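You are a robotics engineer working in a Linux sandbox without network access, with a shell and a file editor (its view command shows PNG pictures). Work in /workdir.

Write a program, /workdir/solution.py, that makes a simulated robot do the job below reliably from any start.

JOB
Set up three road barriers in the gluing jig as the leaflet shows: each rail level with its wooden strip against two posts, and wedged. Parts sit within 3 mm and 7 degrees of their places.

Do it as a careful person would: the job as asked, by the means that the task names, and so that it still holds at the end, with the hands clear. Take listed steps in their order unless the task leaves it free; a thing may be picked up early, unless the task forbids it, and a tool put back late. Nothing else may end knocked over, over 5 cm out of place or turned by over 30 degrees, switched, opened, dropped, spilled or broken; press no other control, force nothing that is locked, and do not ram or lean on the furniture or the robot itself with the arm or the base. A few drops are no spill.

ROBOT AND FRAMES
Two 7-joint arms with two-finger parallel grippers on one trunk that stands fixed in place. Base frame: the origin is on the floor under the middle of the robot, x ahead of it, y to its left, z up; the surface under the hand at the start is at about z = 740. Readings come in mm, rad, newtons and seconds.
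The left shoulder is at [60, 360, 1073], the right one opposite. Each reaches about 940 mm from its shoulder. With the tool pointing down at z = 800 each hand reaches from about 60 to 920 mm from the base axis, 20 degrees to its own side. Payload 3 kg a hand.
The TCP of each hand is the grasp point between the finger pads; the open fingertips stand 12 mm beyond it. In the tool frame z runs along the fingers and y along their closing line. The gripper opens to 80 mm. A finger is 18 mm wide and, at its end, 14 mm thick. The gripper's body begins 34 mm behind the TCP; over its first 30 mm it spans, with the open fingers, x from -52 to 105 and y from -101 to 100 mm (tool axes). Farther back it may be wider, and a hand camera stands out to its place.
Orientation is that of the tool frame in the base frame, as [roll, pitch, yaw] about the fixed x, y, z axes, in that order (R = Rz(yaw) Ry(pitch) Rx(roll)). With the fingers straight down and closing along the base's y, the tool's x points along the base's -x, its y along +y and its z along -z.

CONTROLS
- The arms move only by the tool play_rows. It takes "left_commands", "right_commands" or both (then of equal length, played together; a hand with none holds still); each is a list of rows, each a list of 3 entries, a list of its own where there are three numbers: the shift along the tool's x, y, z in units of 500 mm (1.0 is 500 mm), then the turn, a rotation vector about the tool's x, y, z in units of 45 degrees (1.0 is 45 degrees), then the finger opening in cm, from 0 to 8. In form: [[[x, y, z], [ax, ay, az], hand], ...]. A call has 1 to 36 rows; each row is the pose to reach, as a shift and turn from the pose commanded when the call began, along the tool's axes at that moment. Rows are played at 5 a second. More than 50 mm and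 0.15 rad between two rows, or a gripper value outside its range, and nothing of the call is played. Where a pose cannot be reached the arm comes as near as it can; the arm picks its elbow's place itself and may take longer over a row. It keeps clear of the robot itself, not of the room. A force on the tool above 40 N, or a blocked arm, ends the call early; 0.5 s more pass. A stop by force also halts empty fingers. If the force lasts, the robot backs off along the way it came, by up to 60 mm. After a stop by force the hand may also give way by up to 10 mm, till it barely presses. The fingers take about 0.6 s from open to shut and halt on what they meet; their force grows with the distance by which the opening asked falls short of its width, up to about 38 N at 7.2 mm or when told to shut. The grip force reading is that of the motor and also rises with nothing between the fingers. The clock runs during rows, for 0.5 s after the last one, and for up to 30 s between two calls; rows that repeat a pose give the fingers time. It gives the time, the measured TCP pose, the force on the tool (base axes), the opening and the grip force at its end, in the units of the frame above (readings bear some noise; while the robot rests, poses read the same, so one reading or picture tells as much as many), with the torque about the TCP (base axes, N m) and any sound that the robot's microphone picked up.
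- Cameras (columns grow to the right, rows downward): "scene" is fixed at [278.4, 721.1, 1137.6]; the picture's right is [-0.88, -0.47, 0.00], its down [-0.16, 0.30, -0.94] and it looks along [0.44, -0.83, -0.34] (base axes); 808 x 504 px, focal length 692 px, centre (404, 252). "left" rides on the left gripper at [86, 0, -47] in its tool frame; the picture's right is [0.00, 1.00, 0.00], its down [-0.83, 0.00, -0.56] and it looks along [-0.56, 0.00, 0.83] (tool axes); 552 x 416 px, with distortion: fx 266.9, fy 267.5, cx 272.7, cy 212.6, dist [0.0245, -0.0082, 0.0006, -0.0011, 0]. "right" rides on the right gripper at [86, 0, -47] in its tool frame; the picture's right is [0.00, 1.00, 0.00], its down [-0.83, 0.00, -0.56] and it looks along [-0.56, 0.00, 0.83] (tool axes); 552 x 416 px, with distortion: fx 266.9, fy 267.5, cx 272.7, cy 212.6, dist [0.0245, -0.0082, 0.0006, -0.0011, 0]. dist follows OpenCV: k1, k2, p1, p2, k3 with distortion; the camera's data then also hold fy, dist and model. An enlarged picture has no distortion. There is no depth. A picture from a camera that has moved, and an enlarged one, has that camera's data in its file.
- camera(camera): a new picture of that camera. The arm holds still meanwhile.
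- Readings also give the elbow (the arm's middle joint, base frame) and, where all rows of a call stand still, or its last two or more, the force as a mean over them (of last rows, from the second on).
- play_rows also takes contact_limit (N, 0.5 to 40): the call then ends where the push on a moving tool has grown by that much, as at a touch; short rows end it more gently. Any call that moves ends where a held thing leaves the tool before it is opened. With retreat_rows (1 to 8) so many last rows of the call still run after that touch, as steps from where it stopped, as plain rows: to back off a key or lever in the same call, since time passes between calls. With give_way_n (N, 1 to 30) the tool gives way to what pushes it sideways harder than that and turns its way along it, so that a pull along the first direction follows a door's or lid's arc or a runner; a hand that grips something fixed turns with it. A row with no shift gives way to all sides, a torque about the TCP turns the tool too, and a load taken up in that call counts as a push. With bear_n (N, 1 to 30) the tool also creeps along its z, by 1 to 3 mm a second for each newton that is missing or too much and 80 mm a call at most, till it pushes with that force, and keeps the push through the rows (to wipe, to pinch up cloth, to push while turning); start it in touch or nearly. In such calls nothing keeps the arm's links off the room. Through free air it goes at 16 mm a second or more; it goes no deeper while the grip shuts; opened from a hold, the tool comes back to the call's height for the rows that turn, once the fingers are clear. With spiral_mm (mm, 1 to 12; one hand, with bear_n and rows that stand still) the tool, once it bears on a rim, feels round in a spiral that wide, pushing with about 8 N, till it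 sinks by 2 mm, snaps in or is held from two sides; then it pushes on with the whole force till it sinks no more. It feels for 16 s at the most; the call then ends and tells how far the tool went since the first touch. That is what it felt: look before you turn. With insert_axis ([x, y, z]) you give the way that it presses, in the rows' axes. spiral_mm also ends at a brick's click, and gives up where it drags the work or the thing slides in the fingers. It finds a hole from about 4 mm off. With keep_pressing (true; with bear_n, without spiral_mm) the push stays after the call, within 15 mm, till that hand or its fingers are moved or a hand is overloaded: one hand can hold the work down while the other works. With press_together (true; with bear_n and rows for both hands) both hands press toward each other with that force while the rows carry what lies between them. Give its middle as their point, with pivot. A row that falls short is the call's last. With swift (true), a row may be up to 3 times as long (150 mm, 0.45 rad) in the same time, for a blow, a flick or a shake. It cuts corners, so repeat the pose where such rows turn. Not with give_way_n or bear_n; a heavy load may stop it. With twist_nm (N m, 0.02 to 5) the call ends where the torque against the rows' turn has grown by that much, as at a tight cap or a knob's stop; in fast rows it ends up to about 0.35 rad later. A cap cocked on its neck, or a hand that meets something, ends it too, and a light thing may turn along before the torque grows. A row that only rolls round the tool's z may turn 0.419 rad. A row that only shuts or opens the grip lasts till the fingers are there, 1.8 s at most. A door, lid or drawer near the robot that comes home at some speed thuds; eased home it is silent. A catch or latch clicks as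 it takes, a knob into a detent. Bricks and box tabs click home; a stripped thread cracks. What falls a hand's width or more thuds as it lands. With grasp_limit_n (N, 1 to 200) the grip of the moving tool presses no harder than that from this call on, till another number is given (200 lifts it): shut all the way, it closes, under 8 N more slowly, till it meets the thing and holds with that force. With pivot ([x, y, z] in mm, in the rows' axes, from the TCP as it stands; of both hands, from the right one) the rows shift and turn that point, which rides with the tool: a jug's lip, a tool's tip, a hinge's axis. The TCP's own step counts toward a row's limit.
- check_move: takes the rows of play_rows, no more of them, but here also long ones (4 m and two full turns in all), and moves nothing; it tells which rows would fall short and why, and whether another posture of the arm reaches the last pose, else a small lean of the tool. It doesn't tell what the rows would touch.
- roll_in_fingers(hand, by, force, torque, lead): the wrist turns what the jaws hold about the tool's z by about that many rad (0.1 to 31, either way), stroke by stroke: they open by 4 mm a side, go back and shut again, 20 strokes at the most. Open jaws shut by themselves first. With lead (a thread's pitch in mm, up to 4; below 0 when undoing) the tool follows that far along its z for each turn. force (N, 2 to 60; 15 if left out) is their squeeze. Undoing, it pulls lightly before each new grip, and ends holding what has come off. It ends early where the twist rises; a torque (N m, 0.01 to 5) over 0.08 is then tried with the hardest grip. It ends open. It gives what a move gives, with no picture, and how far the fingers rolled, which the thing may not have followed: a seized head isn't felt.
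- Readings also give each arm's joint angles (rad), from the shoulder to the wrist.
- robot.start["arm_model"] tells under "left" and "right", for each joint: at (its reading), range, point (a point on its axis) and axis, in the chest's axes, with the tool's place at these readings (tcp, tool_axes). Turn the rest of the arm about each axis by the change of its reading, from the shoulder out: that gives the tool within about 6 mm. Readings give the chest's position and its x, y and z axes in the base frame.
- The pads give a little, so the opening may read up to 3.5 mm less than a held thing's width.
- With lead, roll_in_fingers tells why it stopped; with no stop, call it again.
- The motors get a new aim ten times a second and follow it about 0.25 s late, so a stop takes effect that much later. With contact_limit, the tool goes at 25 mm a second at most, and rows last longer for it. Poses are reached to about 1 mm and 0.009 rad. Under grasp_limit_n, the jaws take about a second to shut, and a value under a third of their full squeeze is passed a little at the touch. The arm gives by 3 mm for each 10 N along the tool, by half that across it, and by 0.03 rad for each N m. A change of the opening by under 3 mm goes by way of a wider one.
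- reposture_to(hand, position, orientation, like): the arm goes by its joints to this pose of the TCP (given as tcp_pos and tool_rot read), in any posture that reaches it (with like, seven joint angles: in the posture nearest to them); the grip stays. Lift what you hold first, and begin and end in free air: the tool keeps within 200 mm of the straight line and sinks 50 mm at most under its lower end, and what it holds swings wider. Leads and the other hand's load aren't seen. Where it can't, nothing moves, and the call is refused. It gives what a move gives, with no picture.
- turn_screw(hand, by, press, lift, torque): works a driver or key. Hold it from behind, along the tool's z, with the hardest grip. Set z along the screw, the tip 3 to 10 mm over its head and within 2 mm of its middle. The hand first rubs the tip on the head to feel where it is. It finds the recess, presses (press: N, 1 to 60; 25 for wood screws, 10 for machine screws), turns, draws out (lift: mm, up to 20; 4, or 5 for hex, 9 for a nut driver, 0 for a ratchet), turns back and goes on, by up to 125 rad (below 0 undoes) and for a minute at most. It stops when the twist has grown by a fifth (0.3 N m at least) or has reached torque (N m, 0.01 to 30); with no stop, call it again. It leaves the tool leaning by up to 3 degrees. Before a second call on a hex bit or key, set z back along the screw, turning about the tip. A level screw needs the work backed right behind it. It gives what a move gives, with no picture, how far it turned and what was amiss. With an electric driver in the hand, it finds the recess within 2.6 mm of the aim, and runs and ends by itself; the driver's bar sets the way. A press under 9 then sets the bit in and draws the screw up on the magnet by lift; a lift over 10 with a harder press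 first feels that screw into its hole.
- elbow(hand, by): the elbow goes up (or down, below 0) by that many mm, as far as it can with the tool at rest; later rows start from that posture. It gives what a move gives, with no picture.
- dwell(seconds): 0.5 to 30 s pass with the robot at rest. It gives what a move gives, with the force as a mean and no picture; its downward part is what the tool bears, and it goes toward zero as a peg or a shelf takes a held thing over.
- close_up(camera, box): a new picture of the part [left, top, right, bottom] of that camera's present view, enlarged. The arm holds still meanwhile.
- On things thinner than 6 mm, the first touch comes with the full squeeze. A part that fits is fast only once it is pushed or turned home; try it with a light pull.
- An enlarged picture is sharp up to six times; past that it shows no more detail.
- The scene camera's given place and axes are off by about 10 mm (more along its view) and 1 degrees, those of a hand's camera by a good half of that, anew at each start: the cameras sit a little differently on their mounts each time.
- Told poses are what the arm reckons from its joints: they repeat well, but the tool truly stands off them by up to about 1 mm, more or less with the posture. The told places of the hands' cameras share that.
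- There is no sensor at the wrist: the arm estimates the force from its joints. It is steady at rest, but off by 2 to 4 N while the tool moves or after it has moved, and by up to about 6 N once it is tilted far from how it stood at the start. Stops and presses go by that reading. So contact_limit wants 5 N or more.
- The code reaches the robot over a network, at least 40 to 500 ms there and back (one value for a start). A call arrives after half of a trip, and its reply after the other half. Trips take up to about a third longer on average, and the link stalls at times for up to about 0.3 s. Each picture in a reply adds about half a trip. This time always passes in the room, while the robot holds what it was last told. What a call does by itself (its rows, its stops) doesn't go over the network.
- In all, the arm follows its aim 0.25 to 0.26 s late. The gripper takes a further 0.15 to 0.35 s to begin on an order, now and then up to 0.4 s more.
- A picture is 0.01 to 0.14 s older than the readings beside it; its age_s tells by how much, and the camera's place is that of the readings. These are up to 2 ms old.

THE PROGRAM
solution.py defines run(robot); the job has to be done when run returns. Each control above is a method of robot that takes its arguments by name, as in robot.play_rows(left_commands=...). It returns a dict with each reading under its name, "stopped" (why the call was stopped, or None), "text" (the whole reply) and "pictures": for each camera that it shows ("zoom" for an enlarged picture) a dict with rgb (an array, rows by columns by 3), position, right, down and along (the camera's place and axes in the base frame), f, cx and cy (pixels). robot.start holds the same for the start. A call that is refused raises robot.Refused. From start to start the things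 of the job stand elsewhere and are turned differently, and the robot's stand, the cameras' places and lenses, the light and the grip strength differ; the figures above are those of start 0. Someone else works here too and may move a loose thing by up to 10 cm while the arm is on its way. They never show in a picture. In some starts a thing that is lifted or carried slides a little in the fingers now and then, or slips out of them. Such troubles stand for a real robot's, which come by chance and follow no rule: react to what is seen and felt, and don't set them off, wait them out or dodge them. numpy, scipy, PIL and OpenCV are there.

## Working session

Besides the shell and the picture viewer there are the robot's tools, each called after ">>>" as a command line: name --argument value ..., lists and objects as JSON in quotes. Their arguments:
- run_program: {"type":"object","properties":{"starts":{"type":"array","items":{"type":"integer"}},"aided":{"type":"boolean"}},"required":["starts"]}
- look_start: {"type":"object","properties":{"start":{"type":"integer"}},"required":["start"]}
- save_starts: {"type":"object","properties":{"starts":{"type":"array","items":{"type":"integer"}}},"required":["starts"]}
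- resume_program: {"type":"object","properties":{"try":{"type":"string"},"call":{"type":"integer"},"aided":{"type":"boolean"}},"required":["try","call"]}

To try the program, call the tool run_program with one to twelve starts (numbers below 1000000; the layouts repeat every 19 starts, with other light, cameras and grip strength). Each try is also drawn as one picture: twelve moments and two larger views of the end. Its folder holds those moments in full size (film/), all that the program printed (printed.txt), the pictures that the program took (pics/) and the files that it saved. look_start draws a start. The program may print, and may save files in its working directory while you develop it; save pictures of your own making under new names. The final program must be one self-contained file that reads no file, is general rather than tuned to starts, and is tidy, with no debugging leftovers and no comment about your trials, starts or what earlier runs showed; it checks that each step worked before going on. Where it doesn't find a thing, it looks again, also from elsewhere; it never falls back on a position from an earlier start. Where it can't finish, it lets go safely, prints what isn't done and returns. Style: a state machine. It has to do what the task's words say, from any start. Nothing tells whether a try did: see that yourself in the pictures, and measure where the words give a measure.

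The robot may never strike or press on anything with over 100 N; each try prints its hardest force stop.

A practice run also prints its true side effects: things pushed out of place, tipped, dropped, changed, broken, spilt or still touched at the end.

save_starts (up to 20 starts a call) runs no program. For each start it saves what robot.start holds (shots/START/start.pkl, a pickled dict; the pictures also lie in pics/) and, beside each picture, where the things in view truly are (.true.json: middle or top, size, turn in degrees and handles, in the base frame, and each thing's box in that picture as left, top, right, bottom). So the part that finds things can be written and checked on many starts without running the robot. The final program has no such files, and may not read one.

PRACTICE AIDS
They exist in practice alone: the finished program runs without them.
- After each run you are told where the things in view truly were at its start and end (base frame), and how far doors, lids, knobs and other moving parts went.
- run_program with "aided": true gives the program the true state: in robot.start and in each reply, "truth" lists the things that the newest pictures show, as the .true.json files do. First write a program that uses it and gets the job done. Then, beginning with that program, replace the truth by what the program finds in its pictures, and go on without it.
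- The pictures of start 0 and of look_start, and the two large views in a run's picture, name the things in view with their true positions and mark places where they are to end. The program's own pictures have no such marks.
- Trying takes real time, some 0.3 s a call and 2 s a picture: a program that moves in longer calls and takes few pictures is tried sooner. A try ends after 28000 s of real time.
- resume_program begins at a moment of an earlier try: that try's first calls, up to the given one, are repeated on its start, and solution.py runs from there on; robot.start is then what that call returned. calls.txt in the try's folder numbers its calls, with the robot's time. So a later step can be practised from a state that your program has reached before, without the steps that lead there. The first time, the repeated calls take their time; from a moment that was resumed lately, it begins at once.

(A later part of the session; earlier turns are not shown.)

View /tmp/m.png

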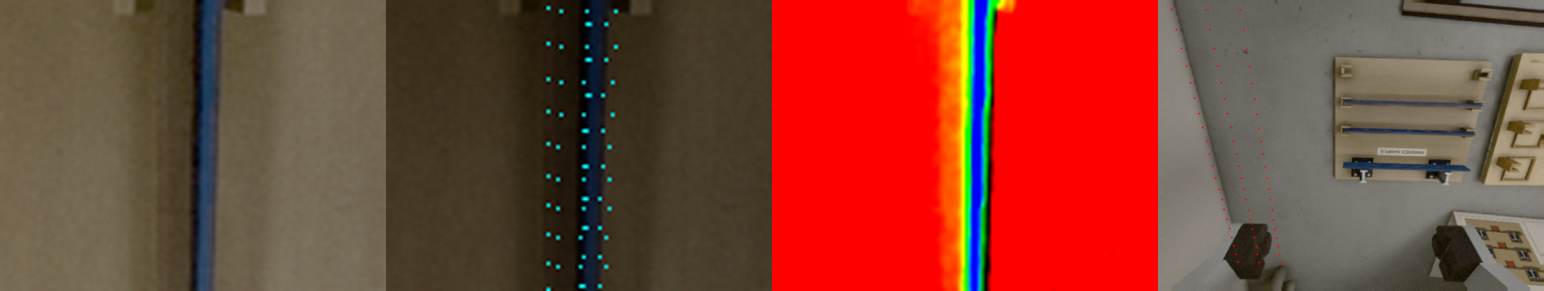

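```bash
cd /workdir; wc -l src/*.py dev/*; cat src/a_geom.py src/b_models.py
```

```text
   189 src/a_geom.py
   161 src/b_models.py
   290 src/c_vision.py
    97 src/d_arms.py
   164 src/e_rig.py
   201 src/f_bench.py
   275 src/g_plan.py
   539 src/h_job.py
  1916 dev/all.py
    43 dev/ba.py
     3 dev/brief.sh
     5 dev/build.sh
    11 dev/calls.py
    13 dev/ed.py
    32 dev/fitjig.py
    41 dev/fitparts.py
    33 dev/lib.py
    14 dev/mont.py
    11 dev/pics.py
    66 dev/replay.py
    70 dev/shapefit.py
     2 dev/states.sh
    72 dev/wrap.py
    49 dev/xlib.py
  4297 total
"""Sets up three road barriers in the gluing jig: six posts, three rails, three wedges.

Every part is found by fitting its solid model to the hand cameras' pictures, carried by a
grasp that is checked against a model of the bench, measured again in the fingers, set in
by touch and looked at once more before the state machine goes on.
Lengths are in mm; a pose is a 4 x 4 matrix.
"""
import itertools
from collections import namedtuple

import cv2
import numpy as np
from scipy.optimize import least_squares
from scipy.spatial import ConvexHull, cKDTree
from scipy.spatial.transform import Rotation

# ---------------------------------------------------------------- poses

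EX, EY, EZ = np.eye(3)


def pose(rot=None, at=(0, 0, 0)):
    out = np.eye(4)
    if rot is not None:
        out[:3, :3] = rot
    out[:3, 3] = at
    return out


def shift(x=0.0, y=0.0, z=0.0):
    return pose(None, (x, y, z))


def spin(vector):
    """The rotation matrix of a rotation vector."""
    return cv2.Rodrigues(np.asarray(vector, float))[0]


def about(axis, degrees):
    return spin(np.radians(degrees) * np.asarray(axis, float))


def rotvec(rot):
    return Rotation.from_matrix(rot).as_rotvec()


def inverse(frame):
    return pose(frame[:3, :3].T, -frame[:3, :3].T @ frame[:3, 3])


def carry(frame, points):
    return np.asarray(points, float) @ frame[:3, :3].T + frame[:3, 3]


def unit(vector):
    return vector / np.maximum(np.linalg.norm(vector, axis=-1, keepdims=True), 1e-12)


def cross(a, b):
    return a[..., [1, 2, 0]] * b[..., [2, 0, 1]] - a[..., [2, 0, 1]] * b[..., [1, 2, 0]]


def apart(a, b):
    """How far two poses lie apart, in mm and degrees."""
    cosine = (np.sum(a[:3, :3] * b[:3, :3]) - 1) / 2
    return np.linalg.norm(a[:3, 3] - b[:3, 3]), np.degrees(np.arccos(np.clip(cosine, -1, 1)))


def heading(vector):
    return np.degrees(np.arctan2(vector[1], vector[0]))


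def turned(frame, rot, centre):
    """The pose after a turn about a point of the room."""
    return pose(rot, centre - rot @ centre) @ frame


# ---------------------------------------------------------------- solid models

def block(xs, ys, zs):
    return np.array(list(itertools.product(xs, ys, zs)), float)


def prism(profile, axis, ends):
    """A convex profile drawn out along an axis."""
    return np.array([np.insert(np.array(p, float), axis, end) for p in profile for end in ends])


class Solid:
    """A convex piece of one material."""

    def __init__(self, corners, material):
        self.corners, self.material = corners, material
        planes = ConvexHull(corners).equations
        self.planes = planes[np.sort(np.unique(planes.round(4) + 0.0, axis=0, return_index=True)[1])]
        self.touching = np.abs(corners @ self.planes[:, :3].T + self.planes[:, 3]) < 1e-3

    def edges(self):
        shared = self.touching.astype(int) @ self.touching.T
        return list(zip(*np.nonzero(np.triu(shared, 1) >= 2)))

    def skin(self, step):
        """Points spread over all faces."""
        points = [self.corners]
        for i, j in self.edges():
            count = int(np.linalg.norm(self.corners[j] - self.corners[i]) / step) + 2
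            points.append(np.linspace(self.corners[i], self.corners[j], count))
        for plane, on in zip(self.planes, self.touching.T):
            rim = self.corners[on]
            u = unit(rim[1] - rim[0])
            axes = np.array([u, cross(plane[:3], u)])
            flat = (rim - rim[0]) @ axes.T
            grid = block(*(np.arange(lo + step / 2, hi, step) for lo, hi in zip(flat.min(0), flat.max(0))), [0])
            if len(grid):
                grid = rim[0] + grid[:, :2] @ axes
                points.append(grid[(grid @ self.planes[:, :3].T + self.planes[:, 3]).max(1) < 1e-3])
        return np.vstack(points)


class Shape:
    """A union of convex solids, with sample points on the edges that a camera can see."""

    def __init__(self, pieces, step, skin_step=3.0, most=60):
        self.solids = [Solid(*piece) for piece in pieces]
        self.materials = np.array([s.material for s in self.solids])
        self.corners = np.vstack([s.corners for s in self.solids])
        self.low, self.high = self.corners.min(0), self.corners.max(0)
        self.middle = (self.low + self.high) / 2
        self.radius = np.linalg.norm(self.high - self.middle)
        self.box = block(*zip(self.low, self.high))
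        self.planes = np.vstack([s.planes for s in self.solids]).astype(np.float32)
        self.first = np.cumsum([0] + [len(s.planes) for s in self.solids[:-1]])
        self._sample_edges(step, most)
        skin = np.vstack([s.skin(skin_step) for s in self.solids])
        self.skin = skin[np.unique((skin / min(skin_step / 2, 1.5)).round(), axis=0, return_index=True)[1]]

    def gaps(self, points):
        """For each point and solid, about how far the point lies outside it."""
        heights = points.astype(np.float32) @ self.planes[:, :3].T + self.planes[:, 3]
        return np.maximum.reduceat(heights, self.first, axis=1)

    def _sample_edges(self, step, most):
        ends, shares, base = [], [], 0
        for solid in self.solids:
            for i, j in solid.edges():
                length = np.linalg.norm(solid.corners[j] - solid.corners[i])
                count = min(int(np.ceil((length / step) ** 0.8)), most) if length > min(1.5 * step, 2.2) else 0
                ends += [(base + i, base + j)] * count
                shares += [(k + 0.7) / (count + 0.4) for k in range(count)]
            base += len(solid.corners)
        ends, shares = np.array(ends), np.array(shares)[:, None]
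        a, b = self.corners[ends[:, 0]], self.corners[ends[:, 1]]
        points, along = a + shares * (b - a), unit(b - a)
        u = unit(cross(along, np.array([0.31, 0.57, 0.76])))
        v = cross(along, u)
        names = np.unique(self.materials, return_inverse=True)[1]
        ring = []
        for angle in np.linspace(0, 2 * np.pi, 24, endpoint=False):
            gaps = self.gaps(points + 0.15 * (np.cos(angle) * u + np.sin(angle) * v))
            ring.append(np.where(gaps.min(1) < 0, names[gaps.argmin(1)], -1))
        ring = np.array(ring)
        filled = (ring >= 0).sum(0)
        mixed = ((ring >= 0) & (ring != ring.max(0))).any(0)
        keep = (filled < 23) & (mixed | (np.abs(filled - 12) > 1))
        self.points, self.along = points[keep], along[keep]
        self.ends, self.shares = ends[keep], shares[keep]

    def _spans(self, points, eye, grow):
        """Where the rays from the eye enter and leave each solid; 1 is at the point."""
        normals, offsets = self.planes[:, :3], self.planes[:, 3] - np.float32(grow)
        start = normals @ eye.astype(np.float32) + offsets
        rate = (points - eye).astype(np.float32) @ normals.T
        rate[np.abs(rate) < 1e-6] = 1e-6
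        when = -start / rate
        return (np.maximum.reduceat(np.where(rate < 0, when, 0), self.first, axis=1),
                np.minimum.reduceat(np.where(rate > 0, when, 9), self.first, axis=1))

    def hides(self, points, eye, grow=-0.04):
        """Which of the points this shape hides from the eye; all in its own frame."""
        enter, leave = self._spans(points, eye, grow)
        return (enter < np.minimum(leave, 1)).any(1)

    def shows(self, points, eye):
        """The material that the eye sees in the direction of each point, or an empty name."""
        enter, leave = self._spans(points, eye, 0.0)
        enter[enter >= leave] = 9
        return np.where(enter.min(1) < 9, self.materials[enter.argmin(1)], "")


# ---------------------------------------------------------------- the things of the job

JIG_TOP, BOARD_TOP = 17.4, 8.0
ROWS = (-52.0, 12.0, 76.0)
WEDGE_HOLDERS, RAIL_HOLDERS = (-59.7, 5.3, 70.3), (-85.0, -40.0, 5.0)
POST_Y, RAIL_X, RAIL_Z, WEDGE_X = 70.0, -15.0, 26.75, -18.3


def moved(pieces, x=0.0, y=0.0, z=0.0):
    return [(corners + (x, y, z), material) for corners, material in pieces]


def mirrored(profile):
    return [(a, side * b) for a, b in profile for side in (-1, 1)]


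def post_pieces():
    """Origin under the middle of the foot, x along the web, z up."""
    foot = np.vstack([block((-19.5, 19.5), (-19.5, 19.5), (0, 2.9)), block((-17, 17), (-17, 17), (6.8,))])
    flange = prism(mirrored([(11.25, 5.65), (9.6, 5.65), (8.6, 1.6)]), 2, (6.8, 37.2))
    web = block((-8.6, 8.6), (-1.6, 1.6), (6.8, 37.2))
    return [(foot, "dark"), (flange, "grey"), (flange * (-1, 1, 1), "grey"), (web, "grey")]


def rail_pieces():
    """Origin in the middle, x toward the wooden strip, y along the rail."""
    half = prism([(-0.7, 0), (-0.7, 10.5), (-2.2, 10.5), (-3.3, 5.0), (-2.05, 0)], 1, (-105, 105))
    back = block((-0.7, -0.4), (-105, 105), (-10.5, 10.5))
    strip = prism(mirrored([(-0.4, 5.46), (2.2, 5.46), (3.3, 4.36)]), 1, (-105, 105))
    return [(half, "blue"), (half * (1, 1, -1), "blue"), (back, "dark"), (strip, "brown")]


def wedge_pieces():
    """Origin under the straight face, which looks along x; the thin end is down."""
    return [(prism([(0, 0), (-8.4, 0), (-13.9, 52), (0, 52)], 1, (-12, 12)), "red")]


def socket_pieces():
    side = prism([(12.4, 0), (16.9, 0), (16.9, 14.4), (14.4, 14.4), (12.4, 12.4)], 0, (-19.4, 4.6))
    back = prism([(-19.4, 0), (-9.8, 0), (-11.4, 18.9), (-13.7, 21.8), (-19.4, 21.8)], 1, (-12.4, 12.4))
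    lip = prism([(4.6, 0), (0, 0), (0, 10.35), (1.5, 11.85), (4.6, 11.85)], 1, (-12.4, 12.4))
    return [(corners, "wood") for corners in (side, side * (1, -1, 1), back, lip)]


def fork_pieces(seat):
    top = seat + 13.5
    prong = prism([(3.5, seat), (7.6, seat), (7.6, top), (5.5, top), (3.5, top - 2)], 1, (94.2, 109.4))
    end = prism([(105.4, seat), (109.4, seat), (109.4, top), (107.4, top), (105.4, top - 2)], 0, (-3.5, 3.5))
    fork = (block((-7.6, 7.6), (94.2, 109.4), (0, seat)), prong, prong * (-1, 1, 1), end)
    return [(corners * (1, side, 1), "wood") for corners in fork for side in (-1, 1)]


def pocket_pieces():
    profile = [(19.95, 0), (23.6, 0), (23.6, 4.9), (21.45, 4.9), (19.95, 3.4)]
    wall = np.array([(r, side * r, z) for r, z in profile for side in (-1, 1)])
    return [(wall @ about(EZ, turn).T, "wood") for turn in (0, 90, 180, 270)]


def jaw_pieces():
    """The fingertips of the fully open gripper as its own camera sees them, in the tool frame."""
    profile = [(8.6, -5.1), (8.6, 9.2), (7.7, 11.3), (5.6, 12.2), (-7.8, 12.2), (-10.8, 9.2), (-10.8, -5.1)]
    return [(prism(profile, 1, (side * inner, side * outer)), material) for side in (-1, 1)
            for inner, outer, material in ((40.8, 49.5, "dark"), (49.5, 54.35, "grey"))]


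def plate(half_x, half_y, bottom, top):
    return [(block((-half_x, half_x), (-half_y, half_y), (bottom, top)), "wood")]


def pair(pieces):
    return moved(pieces, y=-POST_Y) + moved(pieces, y=POST_Y)


def in_rows(pieces, xs, y, z):
    return [piece for x in xs for piece in moved(pieces, x, y, z)]


JIG_PLATE = plate(109.7, 119.75, 4.0, JIG_TOP)
JIG_ROW = pair(pocket_pieces()) + moved(fork_pieces(16.3), RAIL_X) + moved(socket_pieces(), WEDGE_X)
SHAPES = {
    "post": Shape(post_pieces(), 1.6, 2.5),
    "rail": Shape(rail_pieces(), 0.9, 2.5, 30),
    "wedge": Shape(wedge_pieces(), 1.0, 2.5),
    "sample": Shape(pair(post_pieces()) + moved(rail_pieces(), -14.55, 0, RAIL_Z), 3.0),
    "jig": Shape(JIG_PLATE + in_rows(JIG_ROW, ROWS, 0, JIG_TOP), 9.0, 3.5),
    "post board": Shape(plate(104.7, 109.7, 0, BOARD_TOP)
                        + in_rows(socket_pieces(), WEDGE_HOLDERS, -75, BOARD_TOP), 5.0, 3.5),
    "rail board": Shape(plate(104.8, 119.8, 0, BOARD_TOP)
                        + in_rows(fork_pieces(6.0), RAIL_HOLDERS, 0, BOARD_TOP), 5.0, 3.5),
    "leaflet": Shape([(prism([(0, 7), (149, 265), (151.6, 263.5), (2.6, 5.5)], 1, (-210, 210)), "paper")], 3.0, 8.0),
    "jaws": Shape(jaw_pieces(), 1.0, 20.0),
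}
HALF_TURNS = {"post": pose(about(EZ, 180)), "rail": pose(about(EX, 180))}
PLACES = ([("post", shift(x, y, JIG_TOP)) for x in ROWS[::-1] for y in (-POST_Y, POST_Y)]
          + [("rail", shift(x + RAIL_X, 0, JIG_TOP + RAIL_Z)) for x in ROWS[::-1]]
          + [("wedge", shift(x + WEDGE_X, 0, JIG_TOP)) for x in ROWS[::-1]])
HOLDERS = ([("post board", "wedge", shift(x, -75, BOARD_TOP)) for x in WEDGE_HOLDERS]
           + [("rail board", "rail", shift(x, 0, BOARD_TOP + 16.5)) for x in RAIL_HOLDERS])

# The gripper in the tool frame; a finger's y counts outward from the face of its pad.
FINGER = Shape([(prism([(side * x, z) for x, z in ((9.3, -5.5), (9.3, 10.0), (7.0, 12.3)) for side in (-1, 1)],
                       1, (0, 14.4)), "dark"),
                (np.vstack([block((-9.3, 9.3), (0, 14.4), (3,)), block((-10.5, 10.5), (0, 26.5), (-22, -36))]),
                 "grey")], 50.0, 4.0)
GRIPPER = Shape([(corners, "grey") for corners in (
    np.vstack([block((-20, 20), (-101, 101), (-34,)), block((-32, 32), (-103, 103), (-85, -112))]),
    block((-53, 0), (-17, 17), (-80, -44)),
    prism([(92, -46), (107, -68), (28, -102), (28, -82), (68, -60)], 1, (-14, 14)),
    prism([48 * about(EZ, turn)[0, :2] for turn in range(0, 360, 45)], 2, (-112, -330)),
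    prism([96 * about(EZ, turn)[0, :2] for turn in range(0, 360, 45)], 2, (-112, -152)))], 50.0, 9.0)


class Thing:
    """A shape at a pose."""

    def __init__(self, kind, frame, shape=None):
        self.kind, self.frame, self.shape = kind, frame, shape or SHAPES[kind]
        self.views = []

    @property
    def middle(self):
        return carry(self.frame, self.shape.middle)

    @property
    def box(self):
        return carry(self.frame, self.shape.box)

    @property
    def skin(self):
        return carry(self.frame, self.shape.skin)

    @property
    def bottom(self):
        return carry(self.frame, self.shape.corners)[:, 2].min()

    def at(self, frame):
        return Thing(self.kind, frame, self.shape)

    def gaps(self, points):
        return self.shape.gaps(carry(inverse(self.frame), points)).min(1)

    def hides(self, points, eye, grow):
        rays = unit(points - eye)
        near = np.linalg.norm(cross(rays, self.middle - eye), axis=1) < self.shape.radius + grow
        if near.any():
            back = inverse(self.frame)
            near[near] = self.shape.hides(carry(back, points[near]), carry(back, eye), grow)
        return near


def alike(kind, frame):
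    """All poses in which a part looks the same."""
    return [frame, frame @ HALF_TURNS[kind]] if kind in HALF_TURNS else [frame]


def miss(kind, frame, goal):
    """How far a part's middle is from a goal and how far it is turned, in mm and degrees."""
    middle = shift(*SHAPES[kind].middle)
    return min((apart(twin @ middle, goal @ middle) for twin in alike(kind, frame)), key=lambda m: m[1])
```

```bash
cd /workdir; cat src/c_vision.py src/d_arms.py
```

```text
# ---------------------------------------------------------------- pictures

COLOURS = ("red", "blue", "dark", "wood", "paper")

# How stiffly a fit is tied to its first pose: three shifts, then three turns.
FREE = np.diag([0.02, 0.02, 0.02, 5.0, 5.0, 5.0])
FLAT = np.diag([0.02, 0.02, 1e5, 1e9, 1e9, 5.0])
UNTURNED = np.diag([0.02, 0.02, 0.02, 1e9, 1e9, 1e9])


def ramp(values, zero, one):
    return np.clip((values - zero) / (one - zero), 0, 1)


def camera_pose(picture):
    u, _, v = np.linalg.svd(np.array([picture["right"], picture["down"], picture["along"]]).T)
    return pose(u @ v, picture["position"])


def colour_cast(rgb):
    """The tint of the grey bench in a picture."""
    pixels = cv2.blur(rgb, (5, 5))[::4, ::4].reshape(-1, 3) + 1.0
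    tints = (pixels / pixels.mean(1, keepdims=True))[pixels.mean(1) > 60]
    cast = np.ones(3)
    for width in (0.25, 0.1, 0.05):
        near = np.abs(tints - cast).max(1) < width
        cast = np.median(tints[near], axis=0) if near.any() else cast
    return cast


class View:
    """An undistorted picture with its camera's pose and the parts of the robot that were in the way."""

    def __init__(self, picture, hand, mount, cast, blockers):
        self.hand, self.cast, self.blockers = hand, cast, blockers
        self.rgb, self.f = np.asarray(picture["rgb"], np.uint8), float(picture["f"])
        self.centre = np.array([picture["cx"], picture["cy"]]) - 0.5
        if "dist" in picture:
            plain, lens = (np.array([[self.f, 0, self.centre[0]], [0, f, self.centre[1]], [0, 0, 1]])
                           for f in (self.f, picture["fy"]))
            maps = cv2.initUndistortRectifyMap(lens, np.array(picture["dist"], float), None, plain,
                                               self.rgb.shape[1::-1], cv2.CV_32FC1)
            self.rgb = cv2.remap(self.rgb, *maps, cv2.INTER_LINEAR, borderMode=cv2.BORDER_REPLICATE)
        self.size = np.array(self.rgb.shape[1::-1])
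        self.told = camera_pose(picture)
        self.frame = self.told @ mount
        self.tone = cv2.GaussianBlur(16 * np.sqrt(self.rgb + np.float32(8)), (0, 0), 0.8)
        self._colours, self._layers = None, {}

    @property
    def eye(self):
        return self.frame[:3, 3]

    def without_blockers(self):
        self.blockers = []
        return self

    def project(self, points):
        seen = (points - self.eye) @ self.frame[:3, :3]
        return self.centre + self.f * seen[..., :2] / np.maximum(seen[..., 2:], 1e-3)

    def scale(self, points):
        """Pixels for each mm at these points."""
        return self.f / np.maximum((points - self.eye) @ self.frame[:3, 2], 20.0)

    def covers(self, pixels, border=3):
        return ((pixels > border) & (pixels < self.size - 1 - border)).all(-1)

    def ground(self, pixels, height):
        """Where the rays through these pixels come down to a height."""
        flat = (np.asarray(pixels, float) - self.centre) / self.f
        rays = flat @ self.frame[:3, :2].T + self.frame[:3, 2]
        return self.eye + rays * (height - self.eye[2]) / np.minimum(rays[..., 2:], -0.05)

    def read(self, image, points):
        """The image's values at a two-dimensional array of points of the room."""
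        return cv2.remap(image, self.project(points).astype(np.float32), None, cv2.INTER_LINEAR,
                         borderMode=cv2.BORDER_REPLICATE)

    def open_to(self, points, others=()):
        """Which points lie in the picture with nothing known in front of them."""
        clear = self.covers(self.project(points))
        for things, grow in ((self.blockers, 0.8), (others, -0.4)):
            for thing in things:
                if clear.any():
                    clear[clear] = ~thing.hides(points[clear], self.eye, grow)
        return clear

    @property
    def colours(self):
        """For each material, how much each pixel looks like it, from 0 to 255."""
        if self._colours is None:
            r, g, b = cv2.split(cv2.GaussianBlur(self.rgb / self.cast.astype(np.float32), (0, 0), 0.8))
            light, warmth = np.percentile(g[::4, ::4], 70), (r - b) / (r + b + 40)
            redness, yellowness = (r - g) / (r + g + 30), (g - b) / (np.abs(r - b) + 10)
            greenness = ramp((g - np.maximum(r, b)) / (g + 30), 0.04, 0.1)
            masks = {
                "red": ramp(redness, 0.18, 0.3) * ramp(redness - yellowness, 0.1, 0.18),
                "blue": ramp(warmth, -0.17, -0.27),
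                "dark": ramp(r / light, 0.58, 0.3) * ramp(np.abs(warmth), 0.34, 0.22) * (1 - greenness),
                "wood": ramp(warmth, 0.08, 0.13) * ramp(redness, 0.3, 0.22) * ramp(redness, -0.02, 0.0),
                "paper": ramp(g / light, 0.85, 1.1) * ramp(warmth, 0.0, 0.02) * ramp(warmth, 0.13, 0.09),
                "cloth": np.maximum(greenness, ramp(redness, 0.17, 0.24) * ramp(redness - yellowness, 0.16, 0.1)),
            }
            self._colours = {name: (255 * mask).astype(np.uint8) for name, mask in masks.items()}
        return self._colours

    def layers(self, shrink):
        """A smaller stack of images: edges in eight directions, then the materials' colours."""
        if shrink not in self._layers:
            size = tuple(int(n) for n in np.round(self.size / shrink))
            tone = cv2.resize(self.tone, size, interpolation=cv2.INTER_AREA)
            dx, dy = (cv2.Sobel(tone, -1, *order, scale=0.125) for order in ((1, 0), (0, 1)))
            cos, sin = (dx * dx - dy * dy).sum(2), 2 * (dx * dy).sum(2)
            power = np.hypot(cos, sin) + 1e-6
            edges = [np.maximum((cos * np.cos(angle) + sin * np.sin(angle)) / power, 0) ** 3 * power / (power + 50)
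                     for angle in np.arange(8, dtype=np.float32) * np.float32(np.pi / 4)]
            edges = [cv2.blur(cv2.dilate(edge, np.ones((3, 3))), (3, 3)) for edge in edges]
            colours = [cv2.resize(self.colours[name], size, interpolation=cv2.INTER_AREA) / np.float32(255)
                       for name in COLOURS]
            stack = np.array(edges + colours, np.float32)
            stack[:, cv2.resize(self.outline(self.blockers), size) > 0] = 0.25
            stack[:, [0, -1]] = stack[:, :, [0, -1]] = 0.25
            self._layers = {shrink: stack}
        return self._layers[shrink]

    def outline(self, things, grow=1):
        """A mask of the pixels that these things cover."""
        mask = np.zeros(self.rgb.shape[:2], np.uint8)
        for thing in things:
            for solid in thing.shape.solids:
                corners = carry(thing.frame, solid.corners)
                if ((corners - self.eye) @ self.frame[:3, 2]).min() > 5:
                    cv2.fillConvexPoly(mask, cv2.convexHull(self.project(corners).round().astype(np.int32)), 1)
        return cv2.dilate(mask, np.ones((2 * grow + 1, 2 * grow + 1), np.uint8))


class Edges:
    """The points on a thing's edges that face a camera, and the material that shows to either side."""

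    def __init__(self, thing, view, gap, most=10000):
        shape, eye = thing.shape, carry(inverse(thing.frame), view.eye)
        chosen = np.argsort(np.arange(len(shape.points)) * 0.618034 % 1)[:most]
        points, along = shape.points[chosen], shape.along[chosen]
        across = cross(along, unit(points - eye))
        facing = (np.linalg.norm(across, axis=1) > 0.25) & ~shape.hides(points, eye)
        points, along, across = points[facing], along[facing], unit(across[facing])
        self.sides = np.stack([shape.shows(points + way * gap * across, eye) for way in (-1, 1)], axis=1)
        self.points = carry(thing.frame, points)
        self.along, self.across = along @ thing.frame[:3, :3].T, across @ thing.frame[:3, :3].T
        self.view, self.gap = view, gap
        self.colours = [name for name in COLOURS if name in shape.materials]

    def keep(self, chosen):
        self.points, self.along, self.across, self.sides = (
            values[chosen] for values in (self.points, self.along, self.across, self.sides))

    @property
    def probes(self):
        return self.points[:, None] + self.gap * np.array([[-1], [1]]) * self.across[:, None]

    @property
    def weights(self):
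        """Outlines count fully, creases less, and those of the rail's rounded faces hardly."""
        creases = np.where(np.isin(self.sides[:, 0], ("blue", "brown")), 0.08, 0.4)
        return np.where(self.sides[:, 0] != self.sides[:, 1], 1.0, creases)

    def search(self, reach):
        """How far across each edge the picture's best matching edge lies, in mm, and its strength."""
        view, pixel = self.view, 1 / self.view.scale(self.points)[:, None]
        half = int(max(3, reach / np.median(pixel)))
        steps = np.arange(-half - 2, half + 3)
        lines = self.points[:, None] + (steps * pixel)[..., None] * self.across[:, None]
        tone = sum(view.read(view.tone, lines + (way * pixel * self.along)[:, None]) for way in (-2, 0, 2)) / 3
        slope = np.linalg.norm(tone[:, 2:] - tone[:, :-2], axis=2) / 2
        before, here, after = slope[:, :-2], slope[:, 1:-1], slope[:, 2:]
        merit = (here >= before) * (here > after) * here / (here + 8) * np.exp(-(steps[2:-2] / half) ** 2)
        for name in self.colours:
            way = np.diff((self.sides == name).astype(int), axis=1)
            share = view.read(view.colours[name], lines) / 255
            merit = merit * np.where(way != 0, 0.3 + np.maximum(way * (share[:, 4:] - share[:, :-4]), -0.25), 1)
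        best = np.arange(len(merit)), merit.argmax(1)
        nudge = (before[best] - after[best]) / np.minimum(2 * (before[best] - 2 * here[best] + after[best]), -1e-6)
        return (steps[2:-2][best[1]] + np.clip(nudge, -0.5, 0.5)) * pixel[:, 0], here[best] * (merit[best] > 0)


def measure(thing, view, reach, others=()):
    """Edge points in the thing's frame, the normals of the planes in which the camera sees them, and weights."""
    edges = Edges(thing, view, 1.2 / view.scale(thing.middle))
    edges.keep(view.open_to(edges.points, others))
    if len(edges.points) < 5:
        return np.zeros((0, 3)), np.zeros((0, 3)), np.zeros(0)
    offsets, strengths = edges.search(reach)
    normals = unit(cross(edges.along, edges.points + offsets[:, None] * edges.across - view.eye))
    return carry(inverse(thing.frame), edges.points), normals, edges.weights * ramp(strengths, 2.0, 6.0)


def fit(thing, views, reaches, hold=FREE, others=()):
    """The thing, moved so that its edges lie on those in the views; hold ties it to its present pose."""
    first, frame = thing, thing.frame
    for reach in reaches:
        parts = []
        for view in views:
            points, normals, weights = measure(thing.at(frame), view, reach, others)
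            blur = np.hypot(0.12, 0.45 / view.scale(carry(frame, points)))
            parts.append((points, normals, normals @ view.eye, weights * (0.2 / blur) ** 2, blur))
        points, normals, offsets, weights, blur = (np.concatenate(values) for values in zip(*parts))
        for width in (1.0, 0.5, 0.25, 0.15):
            placed, middle = carry(frame, points), carry(frame, thing.shape.middle)
            errors = (placed * normals).sum(1) - offsets
            trust = weights / (1 + (errors / np.maximum(width * reach, blur)) ** 2)
            slopes = np.hstack([normals, cross(placed - middle, normals)])
            gone = np.r_[middle - first.middle, rotvec(frame[:3, :3] @ first.frame[:3, :3].T)]
            step = np.linalg.solve((slopes.T * trust) @ slopes + hold + 10 * FREE,
                                   -(slopes.T * trust) @ errors - hold @ gone)
            frame = shift(*step[:3]) @ turned(frame, spin(step[3:]), middle)
    return thing.at(frame)


def judge(thing, views, others=()):
    """How well the views bear a thing out (0 to 1), and the largest share of it that one of them shows."""
    merits, shares = [], []
    for view in views:
        pixel = 1 / view.scale(thing.middle)
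        edges = Edges(thing, view, max(0.6, 1.5 * pixel))
        clear = view.open_to(edges.points, others)
        if clear.sum() < 10:
            continue
        edges.keep(clear)
        offsets, strengths = edges.search(1.2)
        found = ramp(strengths, 1.5, 4.0) * np.exp(-(offsets / (0.35 + pixel)) ** 2)
        looks = np.concatenate([view.read(view.colours[name], edges.probes)[edges.sides == name] / 255
                                for name in edges.colours] + [[0.5]])
        merits.append(np.average(found, weights=edges.weights) * ramp(looks.mean(), 0.05, 0.65))
        shares.append(clear.mean())
    return (np.average(merits, weights=shares), max(shares)) if shares else (0.0, 0.0)


def sweep(kind, views, turns, spots, slack, resting=False, count=4):
    """Tries a shape in every turn with its middle at (or, resting, above) every spot; gives the best matches."""
    shape, found = SHAPES[kind], []
    centre = spots.mean(0)
    for turn in turns:
        lift = -EZ * ((shape.corners - shape.middle) @ turn[2]).min() * resting
        thing, merit = Thing(kind, pose(turn, centre + lift - turn @ shape.middle)), 0
        for view in views:
            stack = view.layers(max(1.0, round(2 * slack * float(view.scale(centre)) / 1.5) / 2))
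            edges = Edges(thing, view, slack, 220)
            run = view.project(edges.points + 0.1 * edges.along) - view.project(edges.points)
            layers = [np.round(np.arctan2(run[:, 0], -run[:, 1]) / (np.pi / 8)).astype(int) % 8]
            points, weights = [edges.points], [edges.weights / max(edges.weights.sum(), 1)]
            own = max(np.isin(edges.sides, edges.colours).sum(), 1)
            for name in edges.colours:
                inside = (edges.sides == name).ravel()
                points.append(edges.probes.reshape(-1, 3))
                layers.append(np.full(len(inside), 8 + COLOURS.index(name)))
                weights.append(np.where(inside, 1, -0.5 * inside.sum() / max((~inside).sum(), 1)) / own)
            merit = merit + read_layers(view, stack, np.vstack(points), np.concatenate(layers),
                                        spots - centre) @ np.concatenate(weights).astype(np.float32)
        found.append((merit.max(), thing.at(shift(*spots[merit.argmax()] - centre) @ thing.frame)))
    return [thing for _, thing in sorted(found, key=lambda pair: -pair[0])[:count]]


def read_layers(view, stack, points, layers, moves):
    """For each move of the points, what each point's own layer holds where the point is seen."""
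    size = np.array(stack.shape[:0:-1])
    zoom = size / view.size
    lens = np.vstack([np.c_[np.diag(view.f * zoom), (view.centre + 0.5) * zoom], EZ]) @ view.frame[:3, :3].T
    own, moved_by = (lens @ (points - view.eye).T).astype(np.float32), (lens @ moves.T).astype(np.float32)
    seen = own[:, None] + moved_by[:, :, None]
    depth = np.maximum(seen[2], 1)
    column, row = (np.clip(seen[k] / depth, 0, size[k] - 1).astype(np.int32) for k in (0, 1))
    return stack.ravel()[(layers.astype(np.int32) * np.int32(size[1]) + row) * np.int32(size[0]) + column]


def grid(centre, reach, step, axes=np.eye(3)):
    """Spots around a centre, as far as the reach along each axis."""
    return centre + block(*(step * np.arange(-(r // step), r // step + 1) for r in reach)) @ axes


def yaws(rests, angles):
    return [about(EZ, angle) @ rest for rest in rests for angle in angles]


def best_fit(guesses, views, reaches, hold=FREE, others=()):
    """Fits each guess; gives the best result and its merit."""
    fitted = [fit(guess, views, reaches, hold, others) for guess in guesses]
    return max(((thing, judge(thing, views, others)[0]) for thing in fitted), key=lambda pair: pair[1])


# ---------------------------------------------------------------- arms

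HANDS = ("left", "right")
OTHER = {"left": "right", "right": "left"}
SIDE = {"left": 1, "right": -1}
DOWN = np.diag([-1.0, 1.0, -1.0])
OPEN = 80.0


class Trouble(Exception):
    """A step did not work out; the state machine looks again and goes on from what it sees."""


def tool_pose(at, yaw=0.0, lean=(0, 0, 0)):
    """Fingers down, turned by yaw, then leant by a level rotation vector (degrees)."""
    return pose(spin(np.radians(lean)) @ about(EZ, yaw) @ DOWN, at)


def lean_and_yaw(tools):
    """The inverse of tool_pose for a stack of poses."""
    x, z = tools[:, :3, 0], tools[:, :3, 2]
    lean = unit(cross(-EZ, z)) * np.arccos(np.clip(-z[:, 2:], -1, 1))
    level = Rotation.from_rotvec(-lean).apply(np.array(x))
    return np.degrees(lean), np.degrees(np.arctan2(-level[:, 1], -level[:, 0]))


class Chain:
    """The kinematics of one arm with its elbow up."""

    RESERVE = np.array([0.15, 0.15, 0.0, 0.2, 0.2, 0.2, 0.3])
    LEAST_ELBOW_BEND, LEAST_WRIST_BEND = 0.72, -0.4

    def __init__(self, model, chest, side):
        self.side = side
        self.rest = np.array(model["at"])
        self.points = np.array(model["point"]) + chest
        self.axes = unit(np.array(model["axis"]))
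        self.tool = pose(np.array(model["tool_axes"]).T, np.array(model["tcp"]) + chest)
        self.low, self.high = np.array(model["range"]).T + [self.RESERVE, -self.RESERVE]
        self.low[3], self.low[5] = self.LEAST_ELBOW_BEND, self.LEAST_WRIST_BEND

    def bearing(self, tools):
        return heading((tools[:, :3, 3] - self.points[0]).T)

    def unwound(self, tools):
        """Lean and yaw, with the yaw taken on the turn that the last joint can make."""
        lean, yaw = lean_and_yaw(tools)
        middle = self.bearing(tools) + self.side * np.degrees(self.low[6] + self.high[6]) / 2
        return lean, middle + (yaw - middle + 180) % 360 - 180

    def forward(self, joints):
        count = len(joints)
        rot, at = np.tile(np.eye(3), (count, 1, 1)), np.zeros((count, 3))
        points, axes = np.zeros((2, count, 7, 3))
        for k, (point, axis) in enumerate(zip(self.points, self.axes)):
            points[:, k], axes[:, k] = rot @ point + at, rot @ axis
            angle = (joints[:, k] - self.rest[k])[:, None, None]
            skew = cross(np.eye(3), axis)
            rot = rot @ (np.eye(3) + np.sin(angle) * skew + (1 - np.cos(angle)) * (skew @ skew))
            at = points[:, k] - rot @ point
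        return rot @ self.tool[:3, :3], rot @ self.tool[:3, 3] + at, points, axes

    def solve(self, tools):
        """For a stack of tool poses: the joint angles, and which poses are well in reach."""
        tools = np.asarray(tools).reshape(-1, 4, 4)
        bearing = self.bearing(tools)
        joints = np.tile([0.0, 0.6, 0.0, 1.8, 0.0, 1.0, 0.0], (len(tools), 1))
        joints[:, 0] = -self.side * np.radians(bearing)
        joints[:, 6] = self.side * np.radians(self.unwound(tools)[1] - bearing)
        for _ in range(22):
            rot, at, points, axes = self.forward(joints)
            error = np.hstack([(tools[:, :3, 3] - at) / 400,
                               cross(rot.transpose(0, 2, 1), tools[:, :3, :3].transpose(0, 2, 1)).sum(1) / 2])
            jacobian = np.concatenate([cross(axes, at[:, None] - points) / 400, axes], axis=2)
            jacobian[:, 2] = 0
            normal = jacobian @ jacobian.transpose(0, 2, 1) + 1e-3 * np.eye(7)
            step = np.linalg.solve(normal, jacobian @ error[..., None])[..., 0]
            step /= np.maximum(1, np.abs(step).max(1, keepdims=True) / 0.4)
            joints = np.clip(joints + step, self.low, self.high)
        return joints, np.linalg.norm(error, axis=1) < 2e-3

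    def forearm(self, joints):
        """Points along the wrist and forearm, for a stack of postures."""
        points = self.forward(np.atleast_2d(joints))[2]
        shares = np.linspace(0, 1, 7)[None, :, None]
        return np.concatenate([points[:, [4]] * (1 - shares) + points[:, [3]] * shares,
                               points[:, [6]]], axis=1)

    def between(self, start, end, step=40.0, turn=7.0):
        """Evenly spaced poses after start, up to end."""
        lean, yaw = self.unwound(np.array([start, end]))
        swing = np.hypot(yaw[1] - yaw[0], np.linalg.norm(lean[1] - lean[0]))
        count = int(max(apart(start, end)[0] / step, swing / turn)) + 1
        return [tool_pose(*(a + (b - a) * k / count for a, b in ((start[:3, 3], end[:3, 3]), yaw, lean)))
                for k in range(1, count + 1)]
```

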